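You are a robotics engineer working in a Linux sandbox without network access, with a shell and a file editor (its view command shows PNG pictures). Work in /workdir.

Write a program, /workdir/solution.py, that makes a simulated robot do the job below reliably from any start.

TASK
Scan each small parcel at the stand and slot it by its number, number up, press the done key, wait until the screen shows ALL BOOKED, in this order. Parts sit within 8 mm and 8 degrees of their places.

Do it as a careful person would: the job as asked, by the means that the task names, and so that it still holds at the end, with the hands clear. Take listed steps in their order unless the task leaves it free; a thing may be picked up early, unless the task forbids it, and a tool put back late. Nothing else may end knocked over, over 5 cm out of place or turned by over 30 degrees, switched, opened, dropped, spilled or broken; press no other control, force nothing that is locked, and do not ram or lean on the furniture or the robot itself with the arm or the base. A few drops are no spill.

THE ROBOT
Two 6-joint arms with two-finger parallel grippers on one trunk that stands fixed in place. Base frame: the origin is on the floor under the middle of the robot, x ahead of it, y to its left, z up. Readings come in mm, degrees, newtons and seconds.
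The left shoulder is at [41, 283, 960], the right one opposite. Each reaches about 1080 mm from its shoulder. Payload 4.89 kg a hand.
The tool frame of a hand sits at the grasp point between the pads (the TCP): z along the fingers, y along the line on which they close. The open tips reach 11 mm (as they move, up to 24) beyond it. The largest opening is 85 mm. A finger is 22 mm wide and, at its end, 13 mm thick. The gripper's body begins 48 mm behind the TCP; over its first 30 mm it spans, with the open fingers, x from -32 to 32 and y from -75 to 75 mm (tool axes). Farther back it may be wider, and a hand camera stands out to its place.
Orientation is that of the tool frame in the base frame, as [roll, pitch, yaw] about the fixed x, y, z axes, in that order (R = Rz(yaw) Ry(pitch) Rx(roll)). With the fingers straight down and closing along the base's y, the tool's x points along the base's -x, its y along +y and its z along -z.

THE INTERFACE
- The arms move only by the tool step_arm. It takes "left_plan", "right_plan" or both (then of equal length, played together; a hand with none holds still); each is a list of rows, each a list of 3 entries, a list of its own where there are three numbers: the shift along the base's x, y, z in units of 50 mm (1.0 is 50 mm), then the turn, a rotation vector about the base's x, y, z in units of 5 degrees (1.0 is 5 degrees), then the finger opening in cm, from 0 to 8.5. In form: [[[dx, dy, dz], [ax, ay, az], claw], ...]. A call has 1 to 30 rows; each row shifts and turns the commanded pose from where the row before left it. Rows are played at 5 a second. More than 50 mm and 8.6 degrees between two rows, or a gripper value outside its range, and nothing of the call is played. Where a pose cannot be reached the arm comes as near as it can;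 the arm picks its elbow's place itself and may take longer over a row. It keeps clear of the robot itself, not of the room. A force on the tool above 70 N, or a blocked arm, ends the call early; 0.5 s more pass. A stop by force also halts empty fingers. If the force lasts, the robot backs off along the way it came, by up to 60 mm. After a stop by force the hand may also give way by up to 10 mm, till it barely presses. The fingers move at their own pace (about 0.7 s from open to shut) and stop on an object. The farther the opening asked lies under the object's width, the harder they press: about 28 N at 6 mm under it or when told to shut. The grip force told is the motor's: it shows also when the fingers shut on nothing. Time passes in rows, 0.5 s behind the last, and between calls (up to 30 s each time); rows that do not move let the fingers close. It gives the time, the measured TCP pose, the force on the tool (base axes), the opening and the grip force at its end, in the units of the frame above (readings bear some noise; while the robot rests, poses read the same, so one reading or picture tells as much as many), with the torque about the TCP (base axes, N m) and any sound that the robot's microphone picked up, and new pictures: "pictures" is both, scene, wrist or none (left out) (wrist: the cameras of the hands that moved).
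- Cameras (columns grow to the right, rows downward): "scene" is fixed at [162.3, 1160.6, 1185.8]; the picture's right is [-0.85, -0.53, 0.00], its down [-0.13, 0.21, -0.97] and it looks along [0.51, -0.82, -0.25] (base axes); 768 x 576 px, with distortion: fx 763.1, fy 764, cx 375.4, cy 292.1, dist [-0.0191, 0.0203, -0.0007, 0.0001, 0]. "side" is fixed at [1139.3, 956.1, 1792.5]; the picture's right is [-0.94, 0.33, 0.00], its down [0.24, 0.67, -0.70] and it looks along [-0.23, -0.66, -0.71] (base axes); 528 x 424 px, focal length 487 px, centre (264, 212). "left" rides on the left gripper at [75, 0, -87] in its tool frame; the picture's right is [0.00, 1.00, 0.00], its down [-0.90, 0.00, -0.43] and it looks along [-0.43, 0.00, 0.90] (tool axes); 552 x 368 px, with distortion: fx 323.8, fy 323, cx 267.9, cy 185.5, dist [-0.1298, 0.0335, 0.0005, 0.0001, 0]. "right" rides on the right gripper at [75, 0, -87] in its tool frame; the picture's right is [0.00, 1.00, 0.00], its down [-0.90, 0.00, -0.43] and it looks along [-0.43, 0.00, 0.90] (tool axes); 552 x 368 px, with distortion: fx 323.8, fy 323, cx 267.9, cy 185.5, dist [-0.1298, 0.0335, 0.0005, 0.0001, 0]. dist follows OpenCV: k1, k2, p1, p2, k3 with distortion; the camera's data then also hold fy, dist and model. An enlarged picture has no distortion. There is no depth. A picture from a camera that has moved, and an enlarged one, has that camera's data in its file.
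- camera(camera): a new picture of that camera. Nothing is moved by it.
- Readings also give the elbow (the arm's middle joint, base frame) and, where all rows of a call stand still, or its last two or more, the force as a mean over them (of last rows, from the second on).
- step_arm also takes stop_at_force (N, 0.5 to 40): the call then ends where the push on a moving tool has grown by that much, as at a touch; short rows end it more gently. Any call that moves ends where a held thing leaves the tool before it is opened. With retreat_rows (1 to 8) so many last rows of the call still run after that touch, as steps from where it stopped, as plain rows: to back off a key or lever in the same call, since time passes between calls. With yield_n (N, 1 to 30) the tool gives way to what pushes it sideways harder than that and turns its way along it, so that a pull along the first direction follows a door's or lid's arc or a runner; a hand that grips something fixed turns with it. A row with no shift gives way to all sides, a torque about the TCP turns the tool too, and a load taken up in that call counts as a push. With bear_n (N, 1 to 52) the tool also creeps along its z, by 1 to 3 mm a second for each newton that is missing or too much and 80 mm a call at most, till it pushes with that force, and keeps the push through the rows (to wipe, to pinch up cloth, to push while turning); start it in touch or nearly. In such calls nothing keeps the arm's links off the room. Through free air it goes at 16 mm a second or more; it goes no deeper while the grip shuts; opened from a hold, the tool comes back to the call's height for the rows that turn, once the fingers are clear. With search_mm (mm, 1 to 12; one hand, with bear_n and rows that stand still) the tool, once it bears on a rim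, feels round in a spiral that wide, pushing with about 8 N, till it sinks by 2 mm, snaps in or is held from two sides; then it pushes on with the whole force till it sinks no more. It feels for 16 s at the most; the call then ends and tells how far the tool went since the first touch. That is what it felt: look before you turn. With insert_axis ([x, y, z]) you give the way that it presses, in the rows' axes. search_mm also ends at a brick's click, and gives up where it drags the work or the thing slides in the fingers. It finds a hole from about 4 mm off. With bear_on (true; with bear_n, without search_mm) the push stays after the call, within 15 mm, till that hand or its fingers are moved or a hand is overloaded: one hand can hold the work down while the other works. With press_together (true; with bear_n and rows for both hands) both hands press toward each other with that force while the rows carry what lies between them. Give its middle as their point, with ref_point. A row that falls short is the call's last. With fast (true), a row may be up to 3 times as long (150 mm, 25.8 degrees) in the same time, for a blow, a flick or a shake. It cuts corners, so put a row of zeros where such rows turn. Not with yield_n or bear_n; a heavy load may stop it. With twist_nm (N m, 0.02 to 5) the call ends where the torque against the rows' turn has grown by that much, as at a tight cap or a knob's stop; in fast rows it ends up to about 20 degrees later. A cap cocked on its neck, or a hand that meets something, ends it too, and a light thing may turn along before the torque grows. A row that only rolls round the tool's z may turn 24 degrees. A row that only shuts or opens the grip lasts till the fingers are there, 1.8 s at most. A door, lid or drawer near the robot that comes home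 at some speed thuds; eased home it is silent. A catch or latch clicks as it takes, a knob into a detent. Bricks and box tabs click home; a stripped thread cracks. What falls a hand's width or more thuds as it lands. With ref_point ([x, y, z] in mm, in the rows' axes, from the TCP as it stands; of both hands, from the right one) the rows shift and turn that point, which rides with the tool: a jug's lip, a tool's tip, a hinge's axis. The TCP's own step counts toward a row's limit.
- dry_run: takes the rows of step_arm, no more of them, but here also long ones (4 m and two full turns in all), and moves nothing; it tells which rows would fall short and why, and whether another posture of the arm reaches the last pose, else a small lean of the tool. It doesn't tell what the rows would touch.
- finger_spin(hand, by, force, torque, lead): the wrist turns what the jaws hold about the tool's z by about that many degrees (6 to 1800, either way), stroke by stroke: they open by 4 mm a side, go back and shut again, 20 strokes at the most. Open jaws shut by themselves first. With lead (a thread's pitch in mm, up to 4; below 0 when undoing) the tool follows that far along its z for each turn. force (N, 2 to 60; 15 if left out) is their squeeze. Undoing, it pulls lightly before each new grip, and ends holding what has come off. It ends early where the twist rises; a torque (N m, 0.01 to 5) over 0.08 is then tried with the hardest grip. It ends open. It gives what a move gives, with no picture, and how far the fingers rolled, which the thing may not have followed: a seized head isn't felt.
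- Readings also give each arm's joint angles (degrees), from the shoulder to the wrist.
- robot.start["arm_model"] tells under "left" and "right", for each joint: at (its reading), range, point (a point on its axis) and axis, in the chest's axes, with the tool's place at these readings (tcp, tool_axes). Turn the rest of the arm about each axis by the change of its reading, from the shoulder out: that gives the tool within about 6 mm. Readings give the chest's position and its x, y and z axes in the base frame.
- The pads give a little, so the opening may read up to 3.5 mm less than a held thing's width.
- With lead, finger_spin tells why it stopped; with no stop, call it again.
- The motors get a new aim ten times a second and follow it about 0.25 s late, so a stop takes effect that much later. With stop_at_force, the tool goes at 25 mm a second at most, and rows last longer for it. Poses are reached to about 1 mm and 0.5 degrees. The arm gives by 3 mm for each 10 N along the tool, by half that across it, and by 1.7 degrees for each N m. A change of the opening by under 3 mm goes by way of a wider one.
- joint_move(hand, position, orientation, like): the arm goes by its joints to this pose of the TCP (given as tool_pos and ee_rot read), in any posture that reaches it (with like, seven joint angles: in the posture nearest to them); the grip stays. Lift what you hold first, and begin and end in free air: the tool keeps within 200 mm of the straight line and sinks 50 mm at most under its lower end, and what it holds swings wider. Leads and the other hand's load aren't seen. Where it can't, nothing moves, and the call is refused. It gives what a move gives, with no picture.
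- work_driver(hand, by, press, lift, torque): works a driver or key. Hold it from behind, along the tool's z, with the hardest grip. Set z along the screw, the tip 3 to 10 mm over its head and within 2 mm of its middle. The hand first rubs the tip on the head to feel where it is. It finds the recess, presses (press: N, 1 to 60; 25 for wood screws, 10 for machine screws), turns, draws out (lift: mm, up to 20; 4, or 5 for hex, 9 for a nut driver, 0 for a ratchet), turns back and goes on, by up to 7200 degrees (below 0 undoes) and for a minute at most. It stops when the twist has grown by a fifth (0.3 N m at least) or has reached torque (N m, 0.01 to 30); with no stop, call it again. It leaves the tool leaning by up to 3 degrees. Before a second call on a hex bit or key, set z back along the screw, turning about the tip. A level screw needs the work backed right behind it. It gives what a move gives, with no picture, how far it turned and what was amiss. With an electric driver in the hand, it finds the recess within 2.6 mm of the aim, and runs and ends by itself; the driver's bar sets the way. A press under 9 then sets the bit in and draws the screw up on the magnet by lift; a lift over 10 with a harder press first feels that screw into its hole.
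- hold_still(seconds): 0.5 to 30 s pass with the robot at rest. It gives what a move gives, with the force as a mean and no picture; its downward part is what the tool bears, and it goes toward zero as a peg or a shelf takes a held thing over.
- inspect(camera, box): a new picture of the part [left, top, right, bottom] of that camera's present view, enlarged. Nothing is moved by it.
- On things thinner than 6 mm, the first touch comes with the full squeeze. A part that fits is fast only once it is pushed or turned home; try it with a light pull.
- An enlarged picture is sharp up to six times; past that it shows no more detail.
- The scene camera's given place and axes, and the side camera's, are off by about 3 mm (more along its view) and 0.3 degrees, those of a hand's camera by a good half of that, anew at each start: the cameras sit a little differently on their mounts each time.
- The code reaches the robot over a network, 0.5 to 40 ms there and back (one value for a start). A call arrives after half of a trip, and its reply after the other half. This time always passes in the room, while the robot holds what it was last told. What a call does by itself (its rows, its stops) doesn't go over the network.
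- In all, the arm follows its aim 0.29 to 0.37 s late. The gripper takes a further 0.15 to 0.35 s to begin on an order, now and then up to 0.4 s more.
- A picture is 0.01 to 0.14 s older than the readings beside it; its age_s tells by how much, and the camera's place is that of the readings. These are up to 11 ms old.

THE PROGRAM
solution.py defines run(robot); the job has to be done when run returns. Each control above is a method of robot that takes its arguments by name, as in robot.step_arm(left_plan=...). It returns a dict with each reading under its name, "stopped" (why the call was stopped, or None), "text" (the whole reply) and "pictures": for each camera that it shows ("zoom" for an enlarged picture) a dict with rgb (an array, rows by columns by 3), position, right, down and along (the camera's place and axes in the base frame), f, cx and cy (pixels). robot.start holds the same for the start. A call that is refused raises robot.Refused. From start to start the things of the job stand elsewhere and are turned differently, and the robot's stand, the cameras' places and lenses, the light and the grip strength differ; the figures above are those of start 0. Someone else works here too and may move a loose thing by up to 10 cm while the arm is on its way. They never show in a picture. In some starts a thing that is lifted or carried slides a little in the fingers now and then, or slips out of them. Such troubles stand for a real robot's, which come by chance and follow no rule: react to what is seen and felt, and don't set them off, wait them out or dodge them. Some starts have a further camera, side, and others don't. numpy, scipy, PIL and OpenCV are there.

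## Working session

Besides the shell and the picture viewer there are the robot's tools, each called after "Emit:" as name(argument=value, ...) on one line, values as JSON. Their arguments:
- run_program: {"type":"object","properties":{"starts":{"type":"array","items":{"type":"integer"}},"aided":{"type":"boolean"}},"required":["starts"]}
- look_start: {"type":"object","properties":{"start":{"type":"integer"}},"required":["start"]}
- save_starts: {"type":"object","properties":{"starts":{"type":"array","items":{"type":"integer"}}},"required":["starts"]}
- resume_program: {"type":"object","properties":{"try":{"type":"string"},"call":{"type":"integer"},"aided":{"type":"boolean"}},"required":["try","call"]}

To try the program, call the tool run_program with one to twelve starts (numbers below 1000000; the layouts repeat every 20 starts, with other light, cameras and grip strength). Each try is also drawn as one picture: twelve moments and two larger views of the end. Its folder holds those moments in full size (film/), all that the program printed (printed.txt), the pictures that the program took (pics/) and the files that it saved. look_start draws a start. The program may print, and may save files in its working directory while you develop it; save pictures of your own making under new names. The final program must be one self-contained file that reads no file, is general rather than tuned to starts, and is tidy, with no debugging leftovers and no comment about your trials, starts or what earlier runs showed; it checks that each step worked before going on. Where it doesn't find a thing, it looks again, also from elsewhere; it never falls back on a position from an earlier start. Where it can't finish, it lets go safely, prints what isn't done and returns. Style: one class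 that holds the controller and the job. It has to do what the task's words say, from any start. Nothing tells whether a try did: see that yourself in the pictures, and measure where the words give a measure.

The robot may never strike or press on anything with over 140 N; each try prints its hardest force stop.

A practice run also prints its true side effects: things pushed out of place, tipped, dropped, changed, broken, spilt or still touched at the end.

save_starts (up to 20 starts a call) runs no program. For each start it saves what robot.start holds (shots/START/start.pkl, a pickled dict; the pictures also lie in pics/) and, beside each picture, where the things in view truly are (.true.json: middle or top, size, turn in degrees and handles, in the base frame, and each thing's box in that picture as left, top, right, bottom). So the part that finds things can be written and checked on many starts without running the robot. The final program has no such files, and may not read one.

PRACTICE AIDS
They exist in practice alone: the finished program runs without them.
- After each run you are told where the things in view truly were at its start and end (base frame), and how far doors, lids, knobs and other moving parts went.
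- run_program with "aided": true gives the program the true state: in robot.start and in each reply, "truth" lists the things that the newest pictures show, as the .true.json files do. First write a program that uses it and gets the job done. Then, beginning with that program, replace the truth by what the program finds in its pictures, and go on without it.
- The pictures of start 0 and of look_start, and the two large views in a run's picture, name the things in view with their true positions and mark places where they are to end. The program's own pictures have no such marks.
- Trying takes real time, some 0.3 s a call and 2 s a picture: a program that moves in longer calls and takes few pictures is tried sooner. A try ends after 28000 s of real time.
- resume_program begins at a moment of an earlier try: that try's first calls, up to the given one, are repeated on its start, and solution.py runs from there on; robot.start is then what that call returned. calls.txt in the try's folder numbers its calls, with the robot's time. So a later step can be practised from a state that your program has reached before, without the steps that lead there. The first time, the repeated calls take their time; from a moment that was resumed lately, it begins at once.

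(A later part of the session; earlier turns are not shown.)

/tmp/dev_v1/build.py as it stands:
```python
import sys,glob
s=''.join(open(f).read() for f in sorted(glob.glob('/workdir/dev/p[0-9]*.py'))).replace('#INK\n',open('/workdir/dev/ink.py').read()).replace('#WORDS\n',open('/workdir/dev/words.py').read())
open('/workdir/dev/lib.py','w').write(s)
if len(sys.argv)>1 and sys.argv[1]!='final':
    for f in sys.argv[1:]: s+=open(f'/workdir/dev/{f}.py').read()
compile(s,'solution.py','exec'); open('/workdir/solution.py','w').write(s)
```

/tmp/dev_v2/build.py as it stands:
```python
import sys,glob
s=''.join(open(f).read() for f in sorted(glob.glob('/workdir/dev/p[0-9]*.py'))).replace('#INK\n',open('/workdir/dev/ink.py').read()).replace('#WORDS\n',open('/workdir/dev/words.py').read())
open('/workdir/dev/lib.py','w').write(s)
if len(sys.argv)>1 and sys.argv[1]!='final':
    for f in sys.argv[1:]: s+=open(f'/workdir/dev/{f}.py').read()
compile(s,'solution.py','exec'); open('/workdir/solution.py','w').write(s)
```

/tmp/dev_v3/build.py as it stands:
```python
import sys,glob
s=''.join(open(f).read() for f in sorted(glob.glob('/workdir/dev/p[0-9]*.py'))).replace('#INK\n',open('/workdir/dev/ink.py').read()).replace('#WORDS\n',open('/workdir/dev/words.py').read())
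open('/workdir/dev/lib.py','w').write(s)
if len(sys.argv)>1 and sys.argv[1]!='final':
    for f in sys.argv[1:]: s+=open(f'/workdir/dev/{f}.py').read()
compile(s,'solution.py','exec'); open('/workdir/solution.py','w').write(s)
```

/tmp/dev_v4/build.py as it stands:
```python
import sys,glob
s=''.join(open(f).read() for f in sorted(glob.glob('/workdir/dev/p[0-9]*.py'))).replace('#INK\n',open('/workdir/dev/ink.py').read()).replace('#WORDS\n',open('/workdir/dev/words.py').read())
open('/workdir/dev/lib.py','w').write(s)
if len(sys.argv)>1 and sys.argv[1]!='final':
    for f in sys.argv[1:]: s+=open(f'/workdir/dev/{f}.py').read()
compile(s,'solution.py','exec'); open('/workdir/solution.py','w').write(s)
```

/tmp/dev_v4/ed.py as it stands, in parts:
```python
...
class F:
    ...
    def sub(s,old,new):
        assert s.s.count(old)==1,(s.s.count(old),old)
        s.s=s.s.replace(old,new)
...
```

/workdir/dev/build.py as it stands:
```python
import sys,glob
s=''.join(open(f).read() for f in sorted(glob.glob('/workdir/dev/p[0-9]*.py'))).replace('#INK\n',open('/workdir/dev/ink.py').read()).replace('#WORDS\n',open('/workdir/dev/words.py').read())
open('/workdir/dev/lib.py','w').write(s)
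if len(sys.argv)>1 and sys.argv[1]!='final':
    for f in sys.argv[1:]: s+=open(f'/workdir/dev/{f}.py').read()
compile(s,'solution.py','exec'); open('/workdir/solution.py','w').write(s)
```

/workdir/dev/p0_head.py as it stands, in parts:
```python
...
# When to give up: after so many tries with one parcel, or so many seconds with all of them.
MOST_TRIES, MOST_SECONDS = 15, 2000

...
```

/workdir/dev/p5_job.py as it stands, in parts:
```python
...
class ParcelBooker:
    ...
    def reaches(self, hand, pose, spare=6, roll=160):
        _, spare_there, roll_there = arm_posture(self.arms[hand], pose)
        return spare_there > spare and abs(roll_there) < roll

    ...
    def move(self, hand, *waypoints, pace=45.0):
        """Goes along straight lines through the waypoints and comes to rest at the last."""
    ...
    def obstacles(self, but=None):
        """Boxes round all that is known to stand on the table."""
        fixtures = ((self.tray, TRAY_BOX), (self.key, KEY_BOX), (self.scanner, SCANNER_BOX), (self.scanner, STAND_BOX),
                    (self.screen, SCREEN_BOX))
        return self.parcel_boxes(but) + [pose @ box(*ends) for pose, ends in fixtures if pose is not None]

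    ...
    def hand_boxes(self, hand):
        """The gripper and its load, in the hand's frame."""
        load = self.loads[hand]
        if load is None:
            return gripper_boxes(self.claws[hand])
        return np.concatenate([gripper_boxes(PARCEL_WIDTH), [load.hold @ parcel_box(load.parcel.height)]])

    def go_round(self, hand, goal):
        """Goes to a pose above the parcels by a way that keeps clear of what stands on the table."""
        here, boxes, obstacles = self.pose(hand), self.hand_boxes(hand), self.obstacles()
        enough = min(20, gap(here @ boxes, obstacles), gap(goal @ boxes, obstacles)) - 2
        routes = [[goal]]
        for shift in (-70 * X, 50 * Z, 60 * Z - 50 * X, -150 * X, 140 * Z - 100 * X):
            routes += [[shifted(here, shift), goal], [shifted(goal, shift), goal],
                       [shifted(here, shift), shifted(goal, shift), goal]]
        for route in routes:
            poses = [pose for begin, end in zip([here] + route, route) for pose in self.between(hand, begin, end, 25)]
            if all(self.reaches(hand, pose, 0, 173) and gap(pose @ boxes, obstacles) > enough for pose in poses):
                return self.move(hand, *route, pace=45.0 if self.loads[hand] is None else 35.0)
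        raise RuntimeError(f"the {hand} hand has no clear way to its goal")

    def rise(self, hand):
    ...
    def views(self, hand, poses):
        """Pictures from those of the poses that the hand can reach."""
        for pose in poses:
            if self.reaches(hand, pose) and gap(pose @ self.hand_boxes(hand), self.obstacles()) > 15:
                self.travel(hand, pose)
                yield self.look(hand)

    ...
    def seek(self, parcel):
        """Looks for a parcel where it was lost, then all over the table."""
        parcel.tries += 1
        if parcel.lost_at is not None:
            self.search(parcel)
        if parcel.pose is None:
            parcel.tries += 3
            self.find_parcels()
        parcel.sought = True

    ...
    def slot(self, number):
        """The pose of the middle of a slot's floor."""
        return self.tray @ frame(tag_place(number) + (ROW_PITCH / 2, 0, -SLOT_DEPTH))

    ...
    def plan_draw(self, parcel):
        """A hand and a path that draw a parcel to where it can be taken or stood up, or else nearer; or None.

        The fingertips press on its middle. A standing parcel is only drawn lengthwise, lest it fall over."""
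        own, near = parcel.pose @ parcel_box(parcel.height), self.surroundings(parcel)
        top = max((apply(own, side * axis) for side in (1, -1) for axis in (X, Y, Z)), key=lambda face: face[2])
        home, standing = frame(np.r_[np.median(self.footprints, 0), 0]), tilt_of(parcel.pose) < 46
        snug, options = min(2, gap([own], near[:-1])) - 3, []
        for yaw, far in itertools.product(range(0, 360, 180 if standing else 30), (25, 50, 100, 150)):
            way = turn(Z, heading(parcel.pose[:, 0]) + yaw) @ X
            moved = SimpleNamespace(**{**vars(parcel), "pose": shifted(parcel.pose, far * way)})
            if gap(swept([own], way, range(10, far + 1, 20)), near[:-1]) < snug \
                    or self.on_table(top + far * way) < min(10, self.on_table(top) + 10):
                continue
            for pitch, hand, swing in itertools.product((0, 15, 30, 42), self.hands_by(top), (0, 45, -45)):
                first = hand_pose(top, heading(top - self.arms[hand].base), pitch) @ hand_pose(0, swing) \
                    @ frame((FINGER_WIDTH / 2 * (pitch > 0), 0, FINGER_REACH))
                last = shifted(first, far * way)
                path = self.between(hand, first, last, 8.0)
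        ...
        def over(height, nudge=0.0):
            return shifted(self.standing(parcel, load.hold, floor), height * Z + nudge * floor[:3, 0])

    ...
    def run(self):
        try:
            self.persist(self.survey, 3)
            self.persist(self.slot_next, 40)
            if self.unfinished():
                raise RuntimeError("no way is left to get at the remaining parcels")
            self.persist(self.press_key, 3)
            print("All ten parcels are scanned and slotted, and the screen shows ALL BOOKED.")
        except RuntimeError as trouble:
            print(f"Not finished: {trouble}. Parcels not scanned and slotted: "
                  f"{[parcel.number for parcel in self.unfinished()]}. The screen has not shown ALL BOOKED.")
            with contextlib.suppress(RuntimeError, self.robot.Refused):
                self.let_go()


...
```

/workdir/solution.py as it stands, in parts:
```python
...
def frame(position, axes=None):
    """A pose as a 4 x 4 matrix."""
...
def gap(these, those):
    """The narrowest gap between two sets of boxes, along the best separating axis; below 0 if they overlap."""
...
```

```bash
cd /workdir/dev; cat p2_pictures.py p3_prints.py p4_screen.py
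```

```text
# ---------------------------------------------------------------- pictures

def make_view(picture, mount=np.eye(4)):
    """A picture without its distortion, with the camera's pose corrected by the error of its mount."""
    u, _, v = np.linalg.svd(np.array([picture[name] for name in ("right", "down", "along")], float).T)
    k = np.array([[picture["f"], 0, picture["cx"] - 0.5],
                  [0, picture.get("fy", picture["f"]), picture["cy"] - 0.5],
                  [0, 0, 1]])
    rgb = np.asarray(picture["rgb"], np.float32)
    valid = np.ones(rgb.shape[:2], np.float32)
    if "dist" in picture:
        wide = k + [[0, 0, 40], [0, 0, 24], [0, 0, 0]]
        maps = cv2.initUndistortRectifyMap(k, np.array(picture["dist"], float), None, wide,
                                           (rgb.shape[1] + 80, rgb.shape[0] + 48), cv2.CV_32FC1)
        rgb = cv2.remap(rgb, *maps, cv2.INTER_CUBIC, borderMode=cv2.BORDER_REPLICATE)
        valid, k = cv2.remap(valid, *maps, cv2.INTER_NEAREST), wide
    mounted = frame(picture["position"], u @ v)
    return SimpleNamespace(rgb=cv2.GaussianBlur(rgb, (0, 0), 0.6), valid=valid, k=k, mounted=mounted, pose=mounted @ mount)


def project(view, points):
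    """Pixel places of points."""
    local = (np.asarray(points, float) - view.pose[:3, 3]) @ view.pose[:3, :3] @ view.k.T
    return local[..., :2] / np.maximum(local[..., 2:], 1.0)


def rays(view, pixels):
    """Unit directions of sight through pixels."""
    pixels = np.asarray(pixels, float).reshape(-1, 2)
    along = np.c_[pixels, np.ones(len(pixels))] @ np.linalg.inv(view.k).T @ view.pose[:3, :3].T
    return along / np.linalg.norm(along, axis=1, keepdims=True)


def on_level(view, pixels, z):
    """Where the lines of sight through pixels meet the level z."""
    along, eye = rays(view, pixels), view.pose[:3, 3]
    return eye + along * ((z - eye[2]) / np.minimum(along[:, 2], -1e-3))[:, None]


def grid(shape, step):
    """Points of a rectangle in its own plane; rows run along x, columns along y."""
    x, y = np.meshgrid(*(step * (np.arange(n) - (n - 1) / 2) for n in shape), indexing="ij")
    return np.stack([x, y, np.zeros_like(x)], -1)


def rectify(view, plane, shape, step, image=None):
    """The picture, or an image like it, as it lies on the grid(shape, step) of a plane."""
    corner = plane[:3, 3] - step * plane[:3, :2] @ (np.array(shape) - 1) / 2
    spans = np.column_stack([step * plane[:3, 1], step * plane[:3, 0], corner - view.pose[:3, 3]])
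    return cv2.warpPerspective(view.rgb if image is None else image, view.k @ view.pose[:3, :3].T @ spans,
                               shape[::-1], flags=cv2.INTER_LINEAR | cv2.WARP_INVERSE_MAP)


def visible(view, plane, shape, step):
    """Which points of that grid lie in the picture."""
    ahead = (apply(plane, grid(shape, step)) - view.pose[:3, 3]) @ view.pose[:3, 2] > 10
    return (rectify(view, plane, shape, step, view.valid) > 0.99) & ahead


def yellowness(rgb):
    red, green, blue = np.moveaxis(rgb, -1, 0)
    return np.clip(np.minimum(1.5 * green - 0.5 * red, 2.5 * red - 1.4 * green) - blue, 0, None)


def hide(view, boxes):
    """Marks what lies behind these boxes as not seen."""
    for part in boxes:
        outline = cv2.convexHull(np.int32(project(view, apply(part, CORNERS)).clip(-5000, 5000)))
        cv2.fillConvexPoly(view.valid, outline, 0)


def triangulate(sightings):
    """The point nearest to the lines of sight of (view, pixel) pairs, and its farthest miss; None if too alike."""
    lines = [(view.pose[:3, 3], rays(view, pixel)[0]) for view, pixel in sightings]
    across = [np.eye(3) - np.outer(along, along) for _, along in lines]
    if len(lines) < 2 or np.linalg.eigvalsh(sum(across))[0] < 0.01:
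        return None, np.inf
    point = np.linalg.solve(sum(across), sum(part @ eye for part, (eye, _) in zip(across, lines)))
    return point, max(np.linalg.norm(part @ (point - eye)) for part, (eye, _) in zip(across, lines))


def largest_patch(view, mask, least):
    """The pixels of the largest patch of a mask, if it is large enough and wholly in sight."""
    count, patches, stats, _ = cv2.connectedComponentsWithStats(np.uint8(mask))
    if count < 2 or stats[1:, cv2.CC_STAT_AREA].max() < least:
        return None
    patch = patches == 1 + stats[1:, cv2.CC_STAT_AREA].argmax()
    if view.valid[cv2.dilate(np.uint8(patch), np.ones((7, 7))) > 0].min() < 1:
        return None
    return np.argwhere(patch)[:, ::-1].astype(float)


def red_window(view):
    red, green, blue = np.moveaxis(view.rgb, -1, 0)
    return largest_patch(view, (red > 130) & (np.maximum(green, blue) < 0.3 * red), 30)


def count_line(view):
    """The screen's line of green letters on black."""
    red, green, blue = np.moveaxis(view.rgb, -1, 0)
    ground = cv2.morphologyEx(green, cv2.MORPH_OPEN, np.ones((11, 11)))
    letters = (green - ground > 45) & (ground < 0.55 * green) & (green - red > 25) & (green - blue > 12)
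    return largest_patch(view, cv2.morphologyEx(np.uint8(letters), cv2.MORPH_CLOSE, np.ones((5, 21))), 200)


def locate_bar(sightings):
    """The pose of a level bar from its pixels in several views; x points away from the cameras."""
    point, miss = triangulate([(view, pixels.mean(0)) for view, pixels in sightings])
    if miss > 10:
        return None
    yaws = []
    for view, pixels in sightings:
        middle = pixels.mean(0)
        along = np.linalg.svd(pixels - middle, full_matrices=False)[2][0] * np.ptp(pixels, axis=0).max() / 2
        ends = on_level(view, [middle - along, middle + along], point[2])
        away = np.cross(ends[1] - ends[0], Z)
        yaws.append(away * np.sign(away @ (point - view.pose[:3, 3])))
    return level_pose(point, heading(sum(yaws)))


def green_key(view, z):
    """The place of a round green key in a pale housing, whose top is at the level z; or None."""
    plane, shape = frame(on_level(view, view.k[:2, 2], z)[0]), (600, 700)
    red, green, blue = np.moveaxis(rectify(view, plane, shape, 1.0), -1, 0)
    mask = (green > 1.5 * red + 5) & (green > 1.2 * blue) & (green > 45) & visible(view, plane, shape, 1.0)
    for outline in cv2.findContours(np.uint8(mask), cv2.RETR_EXTERNAL, cv2.CHAIN_APPROX_NONE)[0]:
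        (column, row), radius = cv2.minEnclosingCircle(outline)
        if 10 < radius < 20 and cv2.contourArea(outline) > 0.7 * np.pi * radius ** 2:
            ring = cv2.circle(np.zeros(shape, np.uint8), (round(column), round(row)), round(radius) + 5, 1, 2) > 0
            if np.median(red[ring] / (green[ring] + 1)) > 0.8 and np.median(red[ring]) > 50:
                return apply(plane, (row - (shape[0] - 1) / 2, column - (shape[1] - 1) / 2, 0))
    return None


def edge_maps(views, plane, size, step):
    """How clearly (0 to 1) the views agree on edges that lie in a plane: those across its x, and across its y."""
    total, count = np.zeros((2, size, size), np.float32), np.zeros((size, size), np.float32)
    for view in views:
        shade = np.log(np.maximum(rectify(view, plane, (size, size), step), 0) + 20)
        seen = cv2.erode(np.uint8(visible(view, plane, (size, size), step)), np.ones((7, 7)))
        slopes = cv2.Sobel(shade, -1, 0, 1), cv2.Sobel(shade, -1, 1, 0)
        for part, (across, along), line in zip(total, (slopes, slopes[::-1]), ((5, 1), (1, 5))):
            strength = (np.abs(cv2.blur(across, line)) - np.abs(cv2.blur(along, line))).max(2).clip(0) / step
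            part += seen * np.log(np.tanh(4 * cv2.dilate(strength, np.ones(np.minimum(line, 3)))) + 0.05)
        count += seen
    return np.exp(total / np.maximum(count, 1)) * (count > 1)


def lying_parcel(views, middle, width, half, yaws, step):
    """The best place near a point, and at its level, for the upper side of a lying parcel: its score and its pose."""
    size = round(2 * half / step)
    long, short = round(0.95 * PARCEL_LENGTH / step / 2), round(width / step / 2)
    best = (0.0, frame(middle))
    for yaw in yaws:
        plane = level_pose(middle, yaw)
        ends, sides = edge_maps(views, plane, size, step)
        ends = cv2.dilate(cv2.blur(ends, (2 * short - 3, 1)), np.ones((2 * round(2 / step) + 1, 1)))
        sides = cv2.blur(sides, (1, 2 * long - 5))
        four = np.array([np.roll(part, sign * shift, axis) for sign in (1, -1)
                         for part, shift, axis in ((ends, long, 0), (sides, short, 1))])
        scores = (four.min(0) + four.mean(0))[long:-long, short:-short] / 2
        if scores.max() > best[0]:
            row, column = np.unravel_index(scores.argmax(), scores.shape)
            best = scores.max(), plane @ frame(grid((size, size), step)[row + long, column + short])
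    return best


# ---------------------------------------------------------------- printed numbers

def loops_of(outline):
    return [np.array([point.split(",") for point in loop.split()], np.int32) for loop in outline.split("/")]


def ink_loops(kind, number):
    """Outlines of the ink in mm from the print's middle; x runs down the print, y across it."""
    size, outlines = PRINTS[kind]
    return [(loop / 5 - np.array(size) / 2)[:, ::-1] for loop in loops_of(outlines[number])]


@functools.lru_cache(None)
def drawing(kind, number):
    """Ink and surroundings of a label or tag at 1 mm, with a rim of 2 mm, blurred as a camera would."""
    size = np.array(PRINTS[kind][0]) + 4
    ink = np.zeros(10 * size[::-1], np.float32)
    cv2.fillPoly(ink, [np.int32(10 * loop[:, ::-1] + 5 * size) for loop in ink_loops(kind, number)], 1.0)
    outside = np.ones_like(ink)
    outside[20:-20, 20:-20] = 0
    return [cv2.resize(cv2.GaussianBlur(layer, (0, 0), 8), size, interpolation=cv2.INTER_AREA)
            for layer in (ink, outside)]


@functools.lru_cache(None)
def print_edges(kind, number):
    """Points along the edges of a print, their normals toward the bare paper, and which lie on its border."""
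    width, height = PRINTS[kind][0]
    border = np.array([[-1, -1], [-1, 1], [1, 1], [1, -1]]) * (height / 2, width / 2)
    points, normals, on_border = [], [], []
    for loop in [border] + ink_loops(kind, number):
        closed = np.vstack([loop, loop[:1]])
        way = np.r_[0, np.cumsum(np.linalg.norm(np.diff(closed, axis=0), axis=1))]
        before, here, after = (np.column_stack([np.interp((np.arange(0.5, way[-1]) + ahead) % way[-1], way, line)
                                                for line in closed.T]) for ahead in (-1.2, 0, 1.2))
        straight = np.linalg.norm(after - before, axis=1) > 2.3
        points.append(here[straight])
        normals.append((after - before)[straight] @ [[0, 1], [-1, 0]] / 2.4)
        on_border.append(np.full(straight.sum(), loop is border))
    points, normals = np.vstack(points), np.vstack(normals)
    blank = sum(drawing(kind, number))
    sides = [map_coordinates(blank, (points + side * 0.7 * normals + (np.array(blank.shape) - 1) / 2).T, order=1)
             for side in (1, -1)]
    normals *= np.sign(sides[1] - sides[0])[:, None]
    return np.pad(points, ((0, 0), (0, 1))), np.pad(normals, ((0, 0), (0, 1))), np.concatenate(on_border)


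def align_print(view, kind, number, pose, tilting=False, reaches=(3, 3, 2, 1.5, 1, 1, 1)):
    """Moves a print's pose until its edges lie on those of the picture; it keeps its slope unless tilting."""
    points, normals, on_border = print_edges(kind, number)
    stations = np.linspace(-1, 1, 17)
    free = [0, 1, 2, 5, 6, 7] + [3, 4] * tilting
    for reach in reaches:
        eye = apply(np.linalg.inv(pose), view.pose[:3, 3])
        if eye[2] < 15:
            break
        reach = max(reach, 2.2 * np.linalg.norm(eye) / view.k[0, 0])
        lines = points[:, None] + reach * stations[:, None] * normals[:, None]
        pixels = project(view, apply(pose, lines)).astype(np.float32)
        colours = cv2.remap(view.rgb, pixels, None, cv2.INTER_LINEAR)
        inside = cv2.remap(view.valid, pixels, None, cv2.INTER_LINEAR).min(1) > 0.99
        profile = colours[..., 1] - 0.9 * on_border[:, None] * colours[..., 2]
        rise = np.maximum(np.diff(profile, axis=1), 0)
        peak = np.maximum(rise - 0.4 * rise.max(1, keepdims=True), 0) + 1e-6
        offset = reach * (peak @ (stations[1:] + stations[:-1]) / 2) / peak.sum(1)
        trust = inside * np.clip(3 * rise.sum(1) / (colours[..., 1].max(1) + 5) - 0.3, 0, 1) ** 2
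        if trust.sum() < 20:
            break
        sight = (points - eye) / -eye[2]
        push = normals - np.sum(normals * sight, 1, keepdims=True) * Z
        slopes = np.column_stack([push, np.cross(points, push), on_border, ~on_border])[:, free]
        damping = np.diag([1e-3, 1e-3, 1e-3, 1, 1, 1, 30, 1])[np.ix_(free, free)]
        weights, change = trust, np.zeros(8)
        for _ in range(3):
            weighted = slopes.T * weights
            change[free] = np.linalg.solve(weighted @ slopes + damping, weighted @ offset)
            weights = trust / (1 + ((offset - slopes @ change[free]) / (0.2 * reach)) ** 2)
        pose = pose @ frame(change[:3], cv2.Rodrigues(change[3:6])[0])
    return pose


def likeness(values, others):
    """The correlation of two sets of values."""
    return float(np.mean((values - values.mean()) * others) / (values.std() * others.std() + 1e-3))


def rate_print(view, kind, number, pose):
    """A sighting of a print: how well the picture agrees with it (0 to 1), and the share of it in view."""
    ink, outside = drawing(kind, number)
    seen = visible(view, pose, ink.shape, 1.0)
    fit = SimpleNamespace(number=number, pose=pose, score=0.0, share=float(seen.mean()), view=view)
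    face = seen & (outside < 0.1)
    if fit.share < 0.4 or np.sum(ink[face] > 0.5) < 30:
        return fit
    colours = rectify(view, pose, ink.shape, 1.0)
    paper = (face & (ink < 0.2)).astype(np.float32)
    light = cv2.GaussianBlur(colours[..., 1] * paper, (0, 0), 4) / (cv2.GaussianBlur(paper, (0, 0), 4) + 1e-4)
    red, green, blue = colours[paper > 0].mean(0)
    if 0.8 * green < red < 1.45 * green and blue < 0.75 * green:
        fit.score = -likeness((colours[..., 1] / (light + 1))[face], ink[face])
    return fit


def underlined(fit):
    """Whether a label shows the line under its number, which tells which way round it is."""
    line = fit.pose @ frame(UNDERLINE * X)
    above, on, below = yellowness(rectify(fit.view, line, (7, 14), 1.0))[::3].mean(1)
    return visible(fit.view, line, (7, 14), 1.0).mean() > 0.8 and min(above, below) > max(1.1 * on, 0.55 * above)


def fit_print(view, kind, number, pose, tilting=False):
    return rate_print(view, kind, number, align_print(view, kind, number, pose, tilting))


def fit_label(view, number, pose):
    """Fits a label at any slope; one that is nearly level is taken to be level."""
    fit = fit_print(view, "label", number, pose, tilting=True)
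    if tilt_of(fit.pose) < 5:
        return fit_print(view, "label", number, level_pose(fit.pose[:3, 3], heading(fit.pose[:3, 0])))
    return fit


def certainty_of(fit):
    """The inverse covariance of a label's place; a picture tells less along the line of sight than across it."""
    sight = (fit.pose - fit.view.pose)[:3, 3]
    far = np.linalg.norm(sight)
    along = np.outer(sight, sight) / far ** 2
    return fit.share ** 8 * (along / (0.4 + (far / 250) ** 2) ** 2 + (np.eye(3) - along) / (far / 500) ** 2)


def yellow_quads(view):
    """The corners of the yellow patches that have four."""
    yellow = yellowness(view.rgb) / (view.rgb[..., 1] + 10)
    for level in (0.2, 0.28, 0.36, 0.45):
        mask = cv2.morphologyEx(np.uint8(yellow > level), cv2.MORPH_CLOSE, np.ones((3, 3)))
        for outline in cv2.findContours(mask, cv2.RETR_EXTERNAL, cv2.CHAIN_APPROX_SIMPLE)[0]:
            hull = cv2.convexHull(outline)
            corners = cv2.approxPolyDP(hull, 0.04 * cv2.arcLength(hull, True), True)[:, 0]
            if len(corners) == 4 and cv2.contourArea(hull) > 250:
                yield np.float32(corners)


def sloping_labels(view, known):
    """Fits of labels at any slope and height, to the yellow patches that lie at none of the known places."""
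    width, height = PRINTS["label"][0]
    corners = np.array([[-1, -1, 0], [-1, 1, 0], [1, 1, 0], [1, -1, 0]]) * (height / 2, width / 2, 0)
    fits = []
    for quad in yellow_quads(view):
        if any(cv2.pointPolygonTest(quad, tuple(pixel), False) > 0
               for pixel in project(view, known + [fit.pose[:3, 3] for fit in fits])):
            continue
        poses = []
        for first in range(4):
            _, spins, places, _ = cv2.solvePnPGeneric(corners, np.roll(quad, first, 0), view.k, None,
                                                      flags=cv2.SOLVEPNP_IPPE)
            poses += [view.pose @ frame(place.ravel(), cv2.Rodrigues(spin)[0])
                      for spin, place in zip(spins, places) if np.isfinite(spin).all()]
        guesses = sorted((rate_print(view, "label", number, pose) for number in NUMBERS for pose in poses),
                         key=lambda guess: -guess.score)
        if guesses and guesses[0].score > 0.3:
            fit = max((fit_label(view, guess.number, guess.pose) for guess in guesses[:5]), key=lambda fit: fit.score)
            fit = max(fit, read_print(view, "label", fit.pose), key=lambda fit: fit.score)
            fits += [fit] * (fit.score > 0.9)
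    return fits


@functools.lru_cache(None)
def search_shapes(kind, step):
    """A print with no particular number, turned all the way round."""
    paper = np.mean([1 - sum(drawing(kind, number)) for number in NUMBERS], 0)
    size = 2 * round((np.hypot(*PRINTS[kind][0]) / 2 + 2) / step) + 1
    disc = cv2.getStructuringElement(cv2.MORPH_ELLIPSE, (size, size)).astype(np.float32)
    middle = (np.array(paper.shape[::-1]) - 1) / 2
    shapes = {}
    for yaw in range(0, 180, 9):
        matrix = cv2.getRotationMatrix2D(tuple(middle), yaw, 1 / step)
        matrix[:, 2] += size // 2 - middle
        shape = cv2.warpAffine((paper + paper[::-1, ::-1]) / 2, matrix, (size, size))
        shape = (shape - shape.sum() / disc.sum()) * disc
        shapes[yaw] = shape / np.linalg.norm(shape)
    return shapes, disc


def print_candidates(view, kind, plane, half, most):
    """Likely poses of prints within a square part of a plane."""
    step = 2.0
    shape = (round(2 * half / step),) * 2
    inside = visible(view, plane, shape, step)
    yellow = yellowness(rectify(view, plane, shape, step)) * inside
    shapes, disc = search_shapes(kind, step)
    spread = cv2.filter2D(yellow ** 2, -1, disc) - cv2.filter2D(yellow, -1, disc) ** 2 / disc.sum()
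    matches = np.stack([cv2.filter2D(yellow, -1, turned) for turned in shapes.values()])
    best = matches.max(0) / np.sqrt(np.maximum(spread, 0) + 30 * disc.sum()) * inside
    peaks = np.argwhere((best == cv2.dilate(best, np.ones((15, 15)))) & (best > 0.5))
    peaks = sorted(map(tuple, peaks), key=lambda peak: -best[peak])[:most]
    points = grid(shape, step)
    return [plane @ frame(points[peak], turn(Z, list(shapes)[matches[:, peak[0], peak[1]].argmax()]))
            for peak in peaks]


def read_print(view, kind, guess):
    """The best fit of any number near a guess, either way round."""
    def ranked(pose):
        fits = [rate_print(view, kind, number, pose @ frame(0, turn(Z, yaw)))
                for number in NUMBERS for yaw in (0, 180)]
        return sorted(fits, key=lambda fit: -fit.score)

    best = ranked(guess)[0]
    for _ in range(2):
        if best.score < 0.2:
            break
        fits = [fit_print(view, kind, fit.number, fit.pose) for fit in ranked(best.pose)[:3]]
        best = max(fits, key=lambda fit: fit.score)
    return best


def fit_mount(fits):
    """The error of a camera's mount, and the places of the prints, from sightings of them from several sides."""
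    numbers = [number for number in NUMBERS if sum(fit.number == number for fit in fits) > 2]
    fits = [fit for fit in fits if fit.number in numbers]
    if len(numbers) < 3:
        return None, {}
    which = [numbers.index(fit.number) for fit in fits]
    cameras = np.linalg.inv([fit.view.mounted for fit in fits])
    seen = np.array([apply(np.linalg.inv(fit.view.pose), fit.pose[:3, 3]) for fit in fits])

    def mount_of(values):
        return frame(values[:3], cv2.Rodrigues(np.radians(values[3:6]))[0])

    def misses(values):
        places = np.c_[values[6:].reshape(-1, 3)[which], np.ones(len(fits))]
        local = (np.linalg.inv(mount_of(values)) @ cameras @ places[..., None])[:, :3, 0]
        angles = local[:, :2] / local[:, 2:] - seen[:, :2] / seen[:, 2:]
        return np.r_[1200 * angles.ravel(), values[:3] / 6, values[3:6] / 0.5]

    guess = [np.median([fit.pose[:3, 3] for fit in fits if fit.number == number], 0) for number in numbers]
    values = np.r_[np.zeros(6), np.ravel(guess)]
    for loss, scale in (("soft_l1", 2.0), ("cauchy", 1.5)):
        values = least_squares(misses, values, loss=loss, f_scale=scale, max_nfev=60).x
    if np.median(np.abs(misses(values))) > 2:
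        return None, {}
    return mount_of(values), dict(zip(numbers, values[6:].reshape(-1, 3)))


def tag_place(number):
    """Where a slot's tag is on the tray; x runs from a tag to its slot."""
    row, column = divmod(number - 1, 5)
    return np.array([row * ROW_PITCH, -column * SLOT_PITCH, 0])


def tag_pose(tray, number):
    return tray @ level_pose(tag_place(number), 180)


def tray_through(places):
    """The pose of the tray whose tags lie nearest to these places, and the farthest miss."""
    model, seen = np.array([tag_place(number) for number in places]), np.array(list(places.values()))
    moments = (model - model.mean(0)).T @ (seen - seen.mean(0))
    axes = turn(Z, heading((moments[0, 0] + moments[1, 1], moments[0, 1] - moments[1, 0])))
    tray = frame(seen.mean(0) - axes @ model.mean(0), axes)
    return tray, np.linalg.norm(apply(tray, model) - seen, axis=1).max()


def tags_in(view, tray):
    """The tags that a view shows near where this tray would have them."""
    plane = frame(apply(tray, tag_place(3) + ROW_PITCH / 2 * X))
    candidates, fits = print_candidates(view, "tag", plane, 200, 24), []
    for number in NUMBERS:
        expected = tag_pose(tray, number)
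        near = [pose[:3, 3] - expected[:3, 3] for pose in candidates if distance(pose, expected) < 20]
        if near:
            fits.append(fit_print(view, "tag", number, shifted(expected, near[0])))
    return [fit for fit in fits if fit.score > 0.8 and fit.share > 0.99]


def tray_in(view, z):
    """The rough pose of the tray, if a view shows most of its tags near the level z."""
    for guess in print_candidates(view, "tag", frame(on_level(view, view.k[:2, 2], z)[0]), 330, 12):
        fit = read_print(view, "tag", guess)
        if fit.score > 0.8:
            fits = tags_in(view, fit.pose @ np.linalg.inv(tag_pose(np.eye(4), fit.number)))
            if len(fits) > 4:
                return tray_through({fit.number: fit.pose[:3, 3] for fit in fits})[0]
    return None


# ---------------------------------------------------------------- the screen

@functools.lru_cache(None)
def word_shape(word):
    """A word or number as the screen writes it, cut to its ink."""
    loops = [4 * loop for loop in loops_of({**TAG_INK, **WORD_INK}[word])]
    left, top, width, height = cv2.boundingRect(np.vstack(loops))
    return cv2.fillPoly(np.zeros((height, width), np.float32), loops, 1.0, offset=(-left, -top))


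def read_word(ink):
    """The known word or number that this patch of ink shows, or None."""
    scores = {None: 0.75}
    for word in (*TAG_INK, *WORD_INK):
        shape = word_shape(word)
        aspect = shape.shape[1] / shape.shape[0]
        if 0.75 < ink.shape[1] / ink.shape[0] / aspect < 1.33:
            small = [cv2.GaussianBlur(cv2.resize(image, (round(20 * aspect), 20), interpolation=cv2.INTER_AREA),
                                      (0, 0), 0.8) for image in (ink, shape)]
            scores[word] = likeness(*small)
    return max(scores, key=scores.get)


def read_line(ink, letters):
    """The words that these letters make, each given by its left, top, right and bottom."""
    words = []
    for left, top, right, bottom in sorted(letters):
        if words and left - words[-1][2] < 0.3 * (bottom - top):
            last = words.pop()
            left, top, right, bottom = last[0], min(top, last[1]), max(right, last[2]), max(bottom, last[3])
        words.append((left, top, right, bottom))
    return [read_word(ink[top:bottom, left:right]) for left, top, right, bottom in words]


def screen_text(view, screen):
    """The words of the screen's message and its count of scans, or None if the view doesn't show them."""
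    face = screen @ frame(0, turn(Y, SCREEN_LEAN)) @ frame(35 * Z, -np.eye(3)[::-1])
    green = rectify(view, face, (300, 500), 0.5)[..., 1]
    ink = cv2.morphologyEx(green, cv2.MORPH_TOPHAT, np.ones((21, 21)))
    lit = (ink > 0.55 * cv2.dilate(ink, np.ones((15, 15)))) & (ink > 0.6 * green) & (ink > 40)
    patches = cv2.connectedComponentsWithStats(np.uint8(lit))[2][1:].tolist()
    message, count = (read_line(ink, [(left, top, left + width, top + height) for left, top, width, height, _ in patches
                                      if 18 < height < 55 and abs(top + height / 2 - row) < 38]) for row in (130, 220))
    if not message or count[-2:-1] != [len(NUMBERS)]:
        return None
    return SimpleNamespace(message=message, count=count[0])
```

```bash
cd /workdir/dev; cat > /tmp/fix2.py <<'EOF'
import sys; sys.path.insert(0,'/workdir/dev')
from ed import F
with F('p0_head.py') as f:
    f.sub('MOST_TRIES, MOST_SECONDS = 15, 2000','MOST_TRIES, MOST_SECONDS = 20, 2000')
with F('p2_pictures.py') as f:
    f.sub('''    mounted = frame(picture["position"], u @ v)
    return SimpleNamespace(rgb=cv2.GaussianBlur(rgb, (0, 0), 0.6), valid=valid, k=k, mounted=mounted, pose=mounted @ mount)
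''','''    rgb, mounted = cv2.GaussianBlur(rgb, (0, 0), 0.6), frame(picture["position"], u @ v)
    return SimpleNamespace(rgb=rgb, valid=valid, k=k, mounted=mounted, pose=mounted @ mount)
''')
with F('p5_job.py') as f:
    f.sub('''    def go_round(self, hand, goal):
        """Goes to a pose above the parcels by a way that keeps clear of what stands on the table."""
''','''    def route_to(self, hand, goal):
        """Waypoints to a pose above the parcels, on a way that keeps clear of what stands on the table; or None."""
''')
    f.sub('''                return self.move(hand, *route, pace=45.0 if self.loads[hand] is None else 35.0)
        raise RuntimeError(f"the {hand} hand has no clear way to its goal")
''','''                return route
        return None

    def go_round(self, hand, goal):
        route = self.route_to(hand, goal)
        if route is None:
            raise RuntimeError(f"the {hand} hand has no clear way to its goal")
        self.move(hand, *route, pace=45.0 if self.loads[hand] is None else 35.0)
''')
    f.sub('''            if self.reaches(hand, pose) and gap(pose @ self.hand_boxes(hand), self.obstacles()) > 15:
''','''            if self.reaches(hand, pose) and gap(pose @ self.hand_boxes(hand), self.obstacles()) > 15 \\
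                    and self.route_to(hand, pose):
''')
    f.sub('''            parcel.tries += 3
''','''            parcel.tries += 5
''')
    f.sub('''        snug, options = min(2, gap([own], near[:-1])) - 3, []
''','''        snug, options = min(2, gap([own], near[:-1])) - 3, []
        if snug < -15:
            return None
''')
    f.sub('''The fingertips press on its middle. A standing parcel is only drawn lengthwise, lest it fall over."""''',
          '''The fingertips press on its middle. A standing parcel is only drawn lengthwise, and not out of a slot."""''')
    f.sub('''raise RuntimeError("no way is left to get at the remaining parcels")''','''raise RuntimeError("no way was found to get at the remaining parcels")''')
EOF
python3 /tmp/fix2.py && python3 build.py final && awk 'length>120{print FILENAME": "FNR": "length}' /workdir/solution.py
python3 - <<'EOF'
import ast,re
src=open('/workdir/solution.py').read(); t=ast.parse(src)
defs=[n.name for n in ast.walk(t) if isinstance(n,(ast.FunctionDef,))]
names=[x.id for n in t.body if isinstance(n,ast.Assign) for tg in n.targets for x in ast.walk(tg) if isinstance(x,ast.Name)]
for d in defs+names+['contextlib','functools','itertools','map_coordinates','least_squares','Rotation']:
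    if len(re.findall(r'\b%s\b'%d,src))<2: print('unused',d)
print(len(src.split('\n')),'lines')
EOF
(timeout 560 python3 plansim.py 0 10 0 > /tmp/ps_a.txt 2>&1 &) ; timeout 560 python3 plansim.py 10 20 0 > /tmp/ps_b.txt 2>&1; sleep 5; cat /tmp/ps_a.txt /tmp/ps_b.txt
```

```text
unused __init__
1688 lines
0 25s 2lS(0,t0) 7lS(1,t0) 10lS(1,t10) 6r-(0,t0) 6lS(0,t0) 1r-(1,t0) 1lS(0,t0) 5r-(0,t0) 5lS(0,t0) 4r-(0,t0) 4lS(0,t0) 3r-(0,t0) 3lS(0,t0) 8r-(0,t0) 8lS(0,t0) 9r-(3,t20) 9lS(0,t0) LEFT []
1 29s 7lS(1,t0) 2lS(0,t0) 10lS(0,t0) 9r-(2,t10) 9lS(0,t0) 4r-(0,t0) 4lS(0,t0) 3r-(0,t0) 3lS(0,t0) 5r-(0,t0) 5lS(0,t0) 1r-(3,t0) 1lS(0,t0) 6r-(1,t10) 6lS(0,t0) 8r-(1,t0) 8lS(0,t0) LEFT []
2 45s 7lS(0,t0) 2lS(0,t0) 9lS(2,t10) 6r-(0,t0) 6lS(0,t0) 3r-(0,t0) 3lS(0,t0) 10lS(6,t10) 5r-(0,t0) 5lS(0,t0) 1l-(5,t28) 1lS(0,t0) 8r-(6,t0) 8lS(0,t0) 4r-(0,t0) 4lS(0,t0) LEFT []
3 26s 7lS(0,t0) 2lS(0,t0) 9lS(1,t10) 10r-(0,t0) 10lS(0,t0) 6r-(0,t0) 6lS(0,t0) 4r-(0,t0) 4lS(0,t0) 3r-(0,t0) 3lS(0,t0) 5r-(0,t0) 5lS(0,t0) 8r-(1,t10) 8lS(0,t0) 1r-(8,t22) 1lS(0,t0) LEFT []
4 24s 9lS(0,t0) 7lS(0,t0) 2lS(1,t10) 1r-(0,t0) 1lS(0,t0) 6r-(0,t0) 6lS(0,t0) 10r-(1,t0) 10lS(0,t0) 5r-(0,t0) 5lS(0,t0) 4r-(1,t0) 4lS(0,t0) 8r-(0,t0) 8lS(0,t0) 3r-(0,t0) 3lS(0,t0) LEFT []
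5 17s 9lS(0,t0) 7lS(0,t0) 2lS(1,t0) 10lS(0,t0) 5lS(3,t10) 6r-(0,t0) 6lS(0,t0) 8r-(0,t0) 8lS(0,t0) 3r-(0,t0) 3lS(0,t0) 4r-(1,t10) 4lS(0,t0) 1l-(4,t20) 1lS(0,t0) LEFT []
6 31s 7lS(1,t0) 2lS(1,t0) 1r-(0,t0) 1lS(0,t0) 10r-(1,t0) 10lS(0,t0) 4r-(0,t0) 4lS(0,t0) 5r-(0,t0) 5lS(0,t0) 9r-(3,t20) 9lS(0,t0) 6r-(1,t10) 6lS(0,t0) 3r-(0,t0) 3lS(0,t0) 8r-(1,t10) 8lS(0,t0) LEFT []
7 35s 2lS(0,t0) 7lS(0,t0) 10lS(1,t10) 1r-(1,t0) 1lS(0,t0) 5r-(0,t0) 5lS(0,t0) 6r-(1,t10) 6lS(0,t0) 4r-(1,t0) 4lS(0,t0) 9l-(3,t20) 9lS(0,t0) 8r-(0,t0) 8lS(0,t0) 3r-(0,t0) 3lS(0,t0) LEFT []
10 24s 2lS(0,t0) 7lS(0,t0) 10lS(0,t0) 5lS(1,t0) 9l-(3,t0) 9lS(0,t0) 4r-(0,t0) 4lS(0,t0) 3r-(0,t0) 3lS(0,t0) 8r-(0,t0) 8lS(0,t0) 6r-(2,t10) 6lS(0,t0) 1r-(2,t20) 1lS(0,t0) LEFT []
11 25s 2lS(0,t0) 7lS(0,t0) 9r-(0,t0) 9lS(0,t0) 1r-(0,t0) 1lS(0,t0) 10r-(0,t0) 10lS(0,t0) 6r-(0,t0) 6lS(0,t0) 4r-(0,t0) 4lS(0,t0) 5r-(1,t0) 5lS(0,t0) 8r-(0,t0) 8lS(0,t0) 3r-(0,t0) 3lS(0,t0) LEFT []
12 31s 7lS(1,t0) 2lS(1,t0) 9r-(2,t10) 9lS(0,t0) 6r-(0,t0) 6lS(0,t0) 1r-(1,t0) 1lS(0,t0) 10r-(1,t0) 10lS(0,t0) 4r-(0,t0) 4lS(0,t0) 3r-(0,t0) 3lS(0,t0) 5r-(0,t0) 5lS(0,t0) 8r-(1,t0) 8lS(0,t0) LEFT []
13 20s 9lS(0,t0) 7lS(0,t0) 2lS(0,t0) 10lS(1,t10) 6r-(0,t0) 6lS(0,t0) 1r-(1,t10) 1lS(0,t0) 4r-(0,t0) 4lS(0,t0) 8r-(0,t0) 8lS(0,t0) 3r-(0,t0) 3lS(0,t0) 5r-(0,t0) 5lS(0,t0) LEFT []
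14 24s 7lS(1,t0) 2lS(0,t0) 10lS(3,t10) 6r-(0,t0) 6lS(0,t0) 1r-(0,t0) 1lS(0,t0) 4r-(0,t0) 4lS(0,t0) 5r-(1,t0) 5lS(0,t0) 9l-(3,t20) 9lS(0,t0) 3r-(0,t0) 3lS(0,t0) 8r-(2,t20) 8lS(0,t0) LEFT []
15 20s 9lS(1,t0) 7lS(1,t0) 2lS(0,t0) 10lS(1,t10) 6r-(0,t0) 6lS(0,t0) 1r-(0,t0) 1lS(0,t0) 4r-(1,t0) 4lS(0,t0) 8r-(0,t0) 8lS(0,t0) 3r-(0,t0) 3lS(0,t0) 5r-(0,t0) 5lS(0,t0) LEFT []
16 27s 2lS(1,t10) 7lS(1,t10) 10r-(0,t0) 10lS(1,t0) 6r-(1,t0) 6lS(0,t0) 1r-(0,t0) 1lS(0,t0) 5r-(0,t0) 5lS(0,t0) 8r-(0,t0) 8lS(0,t0) 3r-(0,t0) 3lS(0,t0) 4r-(1,t10) 4lS(0,t0) 9r-(4,t20) 9lS(0,t0) LEFT []
17 16s 7lS(0,t0) 2lS(0,t0) 10lS(0,t0) 1lS(1,t10) 5lS(4,t10) 6r-(0,t0) 6lS(0,t0) 4r-(0,t0) 4lS(0,t0) 8r-(0,t0) 8lS(0,t0) 9l-(3,t20) 9lS(0,t0) 3r-(0,t0) 3lS(0,t0) LEFT []
18 43s 7lS(0,t0) 9lS(2,t10) 2r-(0,t0) 2lS(0,t0) 6r-(0,t0) 6lS(0,t0) 4r-(0,t0) 4lS(0,t0) 10r-(1,t0) 10lS(0,t0) 8r-(0,t0) 8lS(0,t0) 3r-(0,t0) 3lS(0,t0) 5r-(0,t0) 5lS(0,t0) 1r-(3,t20) 1lS(0,t0) LEFT []
19 34s 7lS(0,t0) 2lS(1,t10) 10lS(1,t0) 9r-(2,t10) 9lS(0,t0) 6r-(1,t0) 6lS(0,t0) 4r-(0,t0) 4lS(0,t0) 1r-(2,t10) 1lS(0,t0) 3r-(0,t0) 3lS(0,t0) 5r-(0,t0) 5lS(0,t0) 8r-(7,t14) 8lS(0,t0) LEFT []
```

```bash
cd /workdir/dev; sleep 20; tail -2 /tmp/ps_a.txt; python3 build.py final; cp /workdir/solution.py /tmp/final_a.py; md5sum /workdir/solution.py; grep -n "open(\|truth\|pickle" /workdir/solution.py; df -h /workdir | tail -1
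```

```text
7 35s 2lS(0,t0) 7lS(0,t0) 10lS(1,t10) 1r-(1,t0) 1lS(0,t0) 5r-(0,t0) 5lS(0,t0) 6r-(1,t10) 6lS(0,t0) 4r-(1,t0) 4lS(0,t0) 9l-(3,t20) 9lS(0,t0) 8r-(0,t0) 8lS(0,t0) 3r-(0,t0) 3lS(0,t0) LEFT []
8 41s 9lS(0,t0) 7lS(0,t0) 2lS(0,t0) 6r-(0,t0) 6lS(0,t0) 10r-(0,t0) 10lS(0,t0) 4r-(0,t0) 4lS(0,t0) 8r-(0,t0) 8lS(0,t0) 3r-(3,t0) 3lS(0,t0) 5r-(0,t0) 5lS(0,t0) 1rDRAW(150,t42) 1lS(1,t0) LEFT []
be59443e63ab6e873c174e52a2fda234  /workdir/solution.py
/dev/vda        252G  2.3G   79G   3% /
```

```bash
sleep 25; tail -1 /tmp/ps_a.txt; pgrep -fa plansim
```

```text
9 35s 7lS(0,t0) 2lS(0,t0) 10lS(0,t0) 1lS(3,t10) 6r-(0,t0) 6lS(0,t0) 8r-(0,t0) 8lS(0,t0) 3r-(1,t0) 3lS(0,t0) 5lS(1,t10) 4r-(6,t36) 4lS(0,t0) 9rDRAW(150,t30) 9lS(0,t0) LEFT []
```

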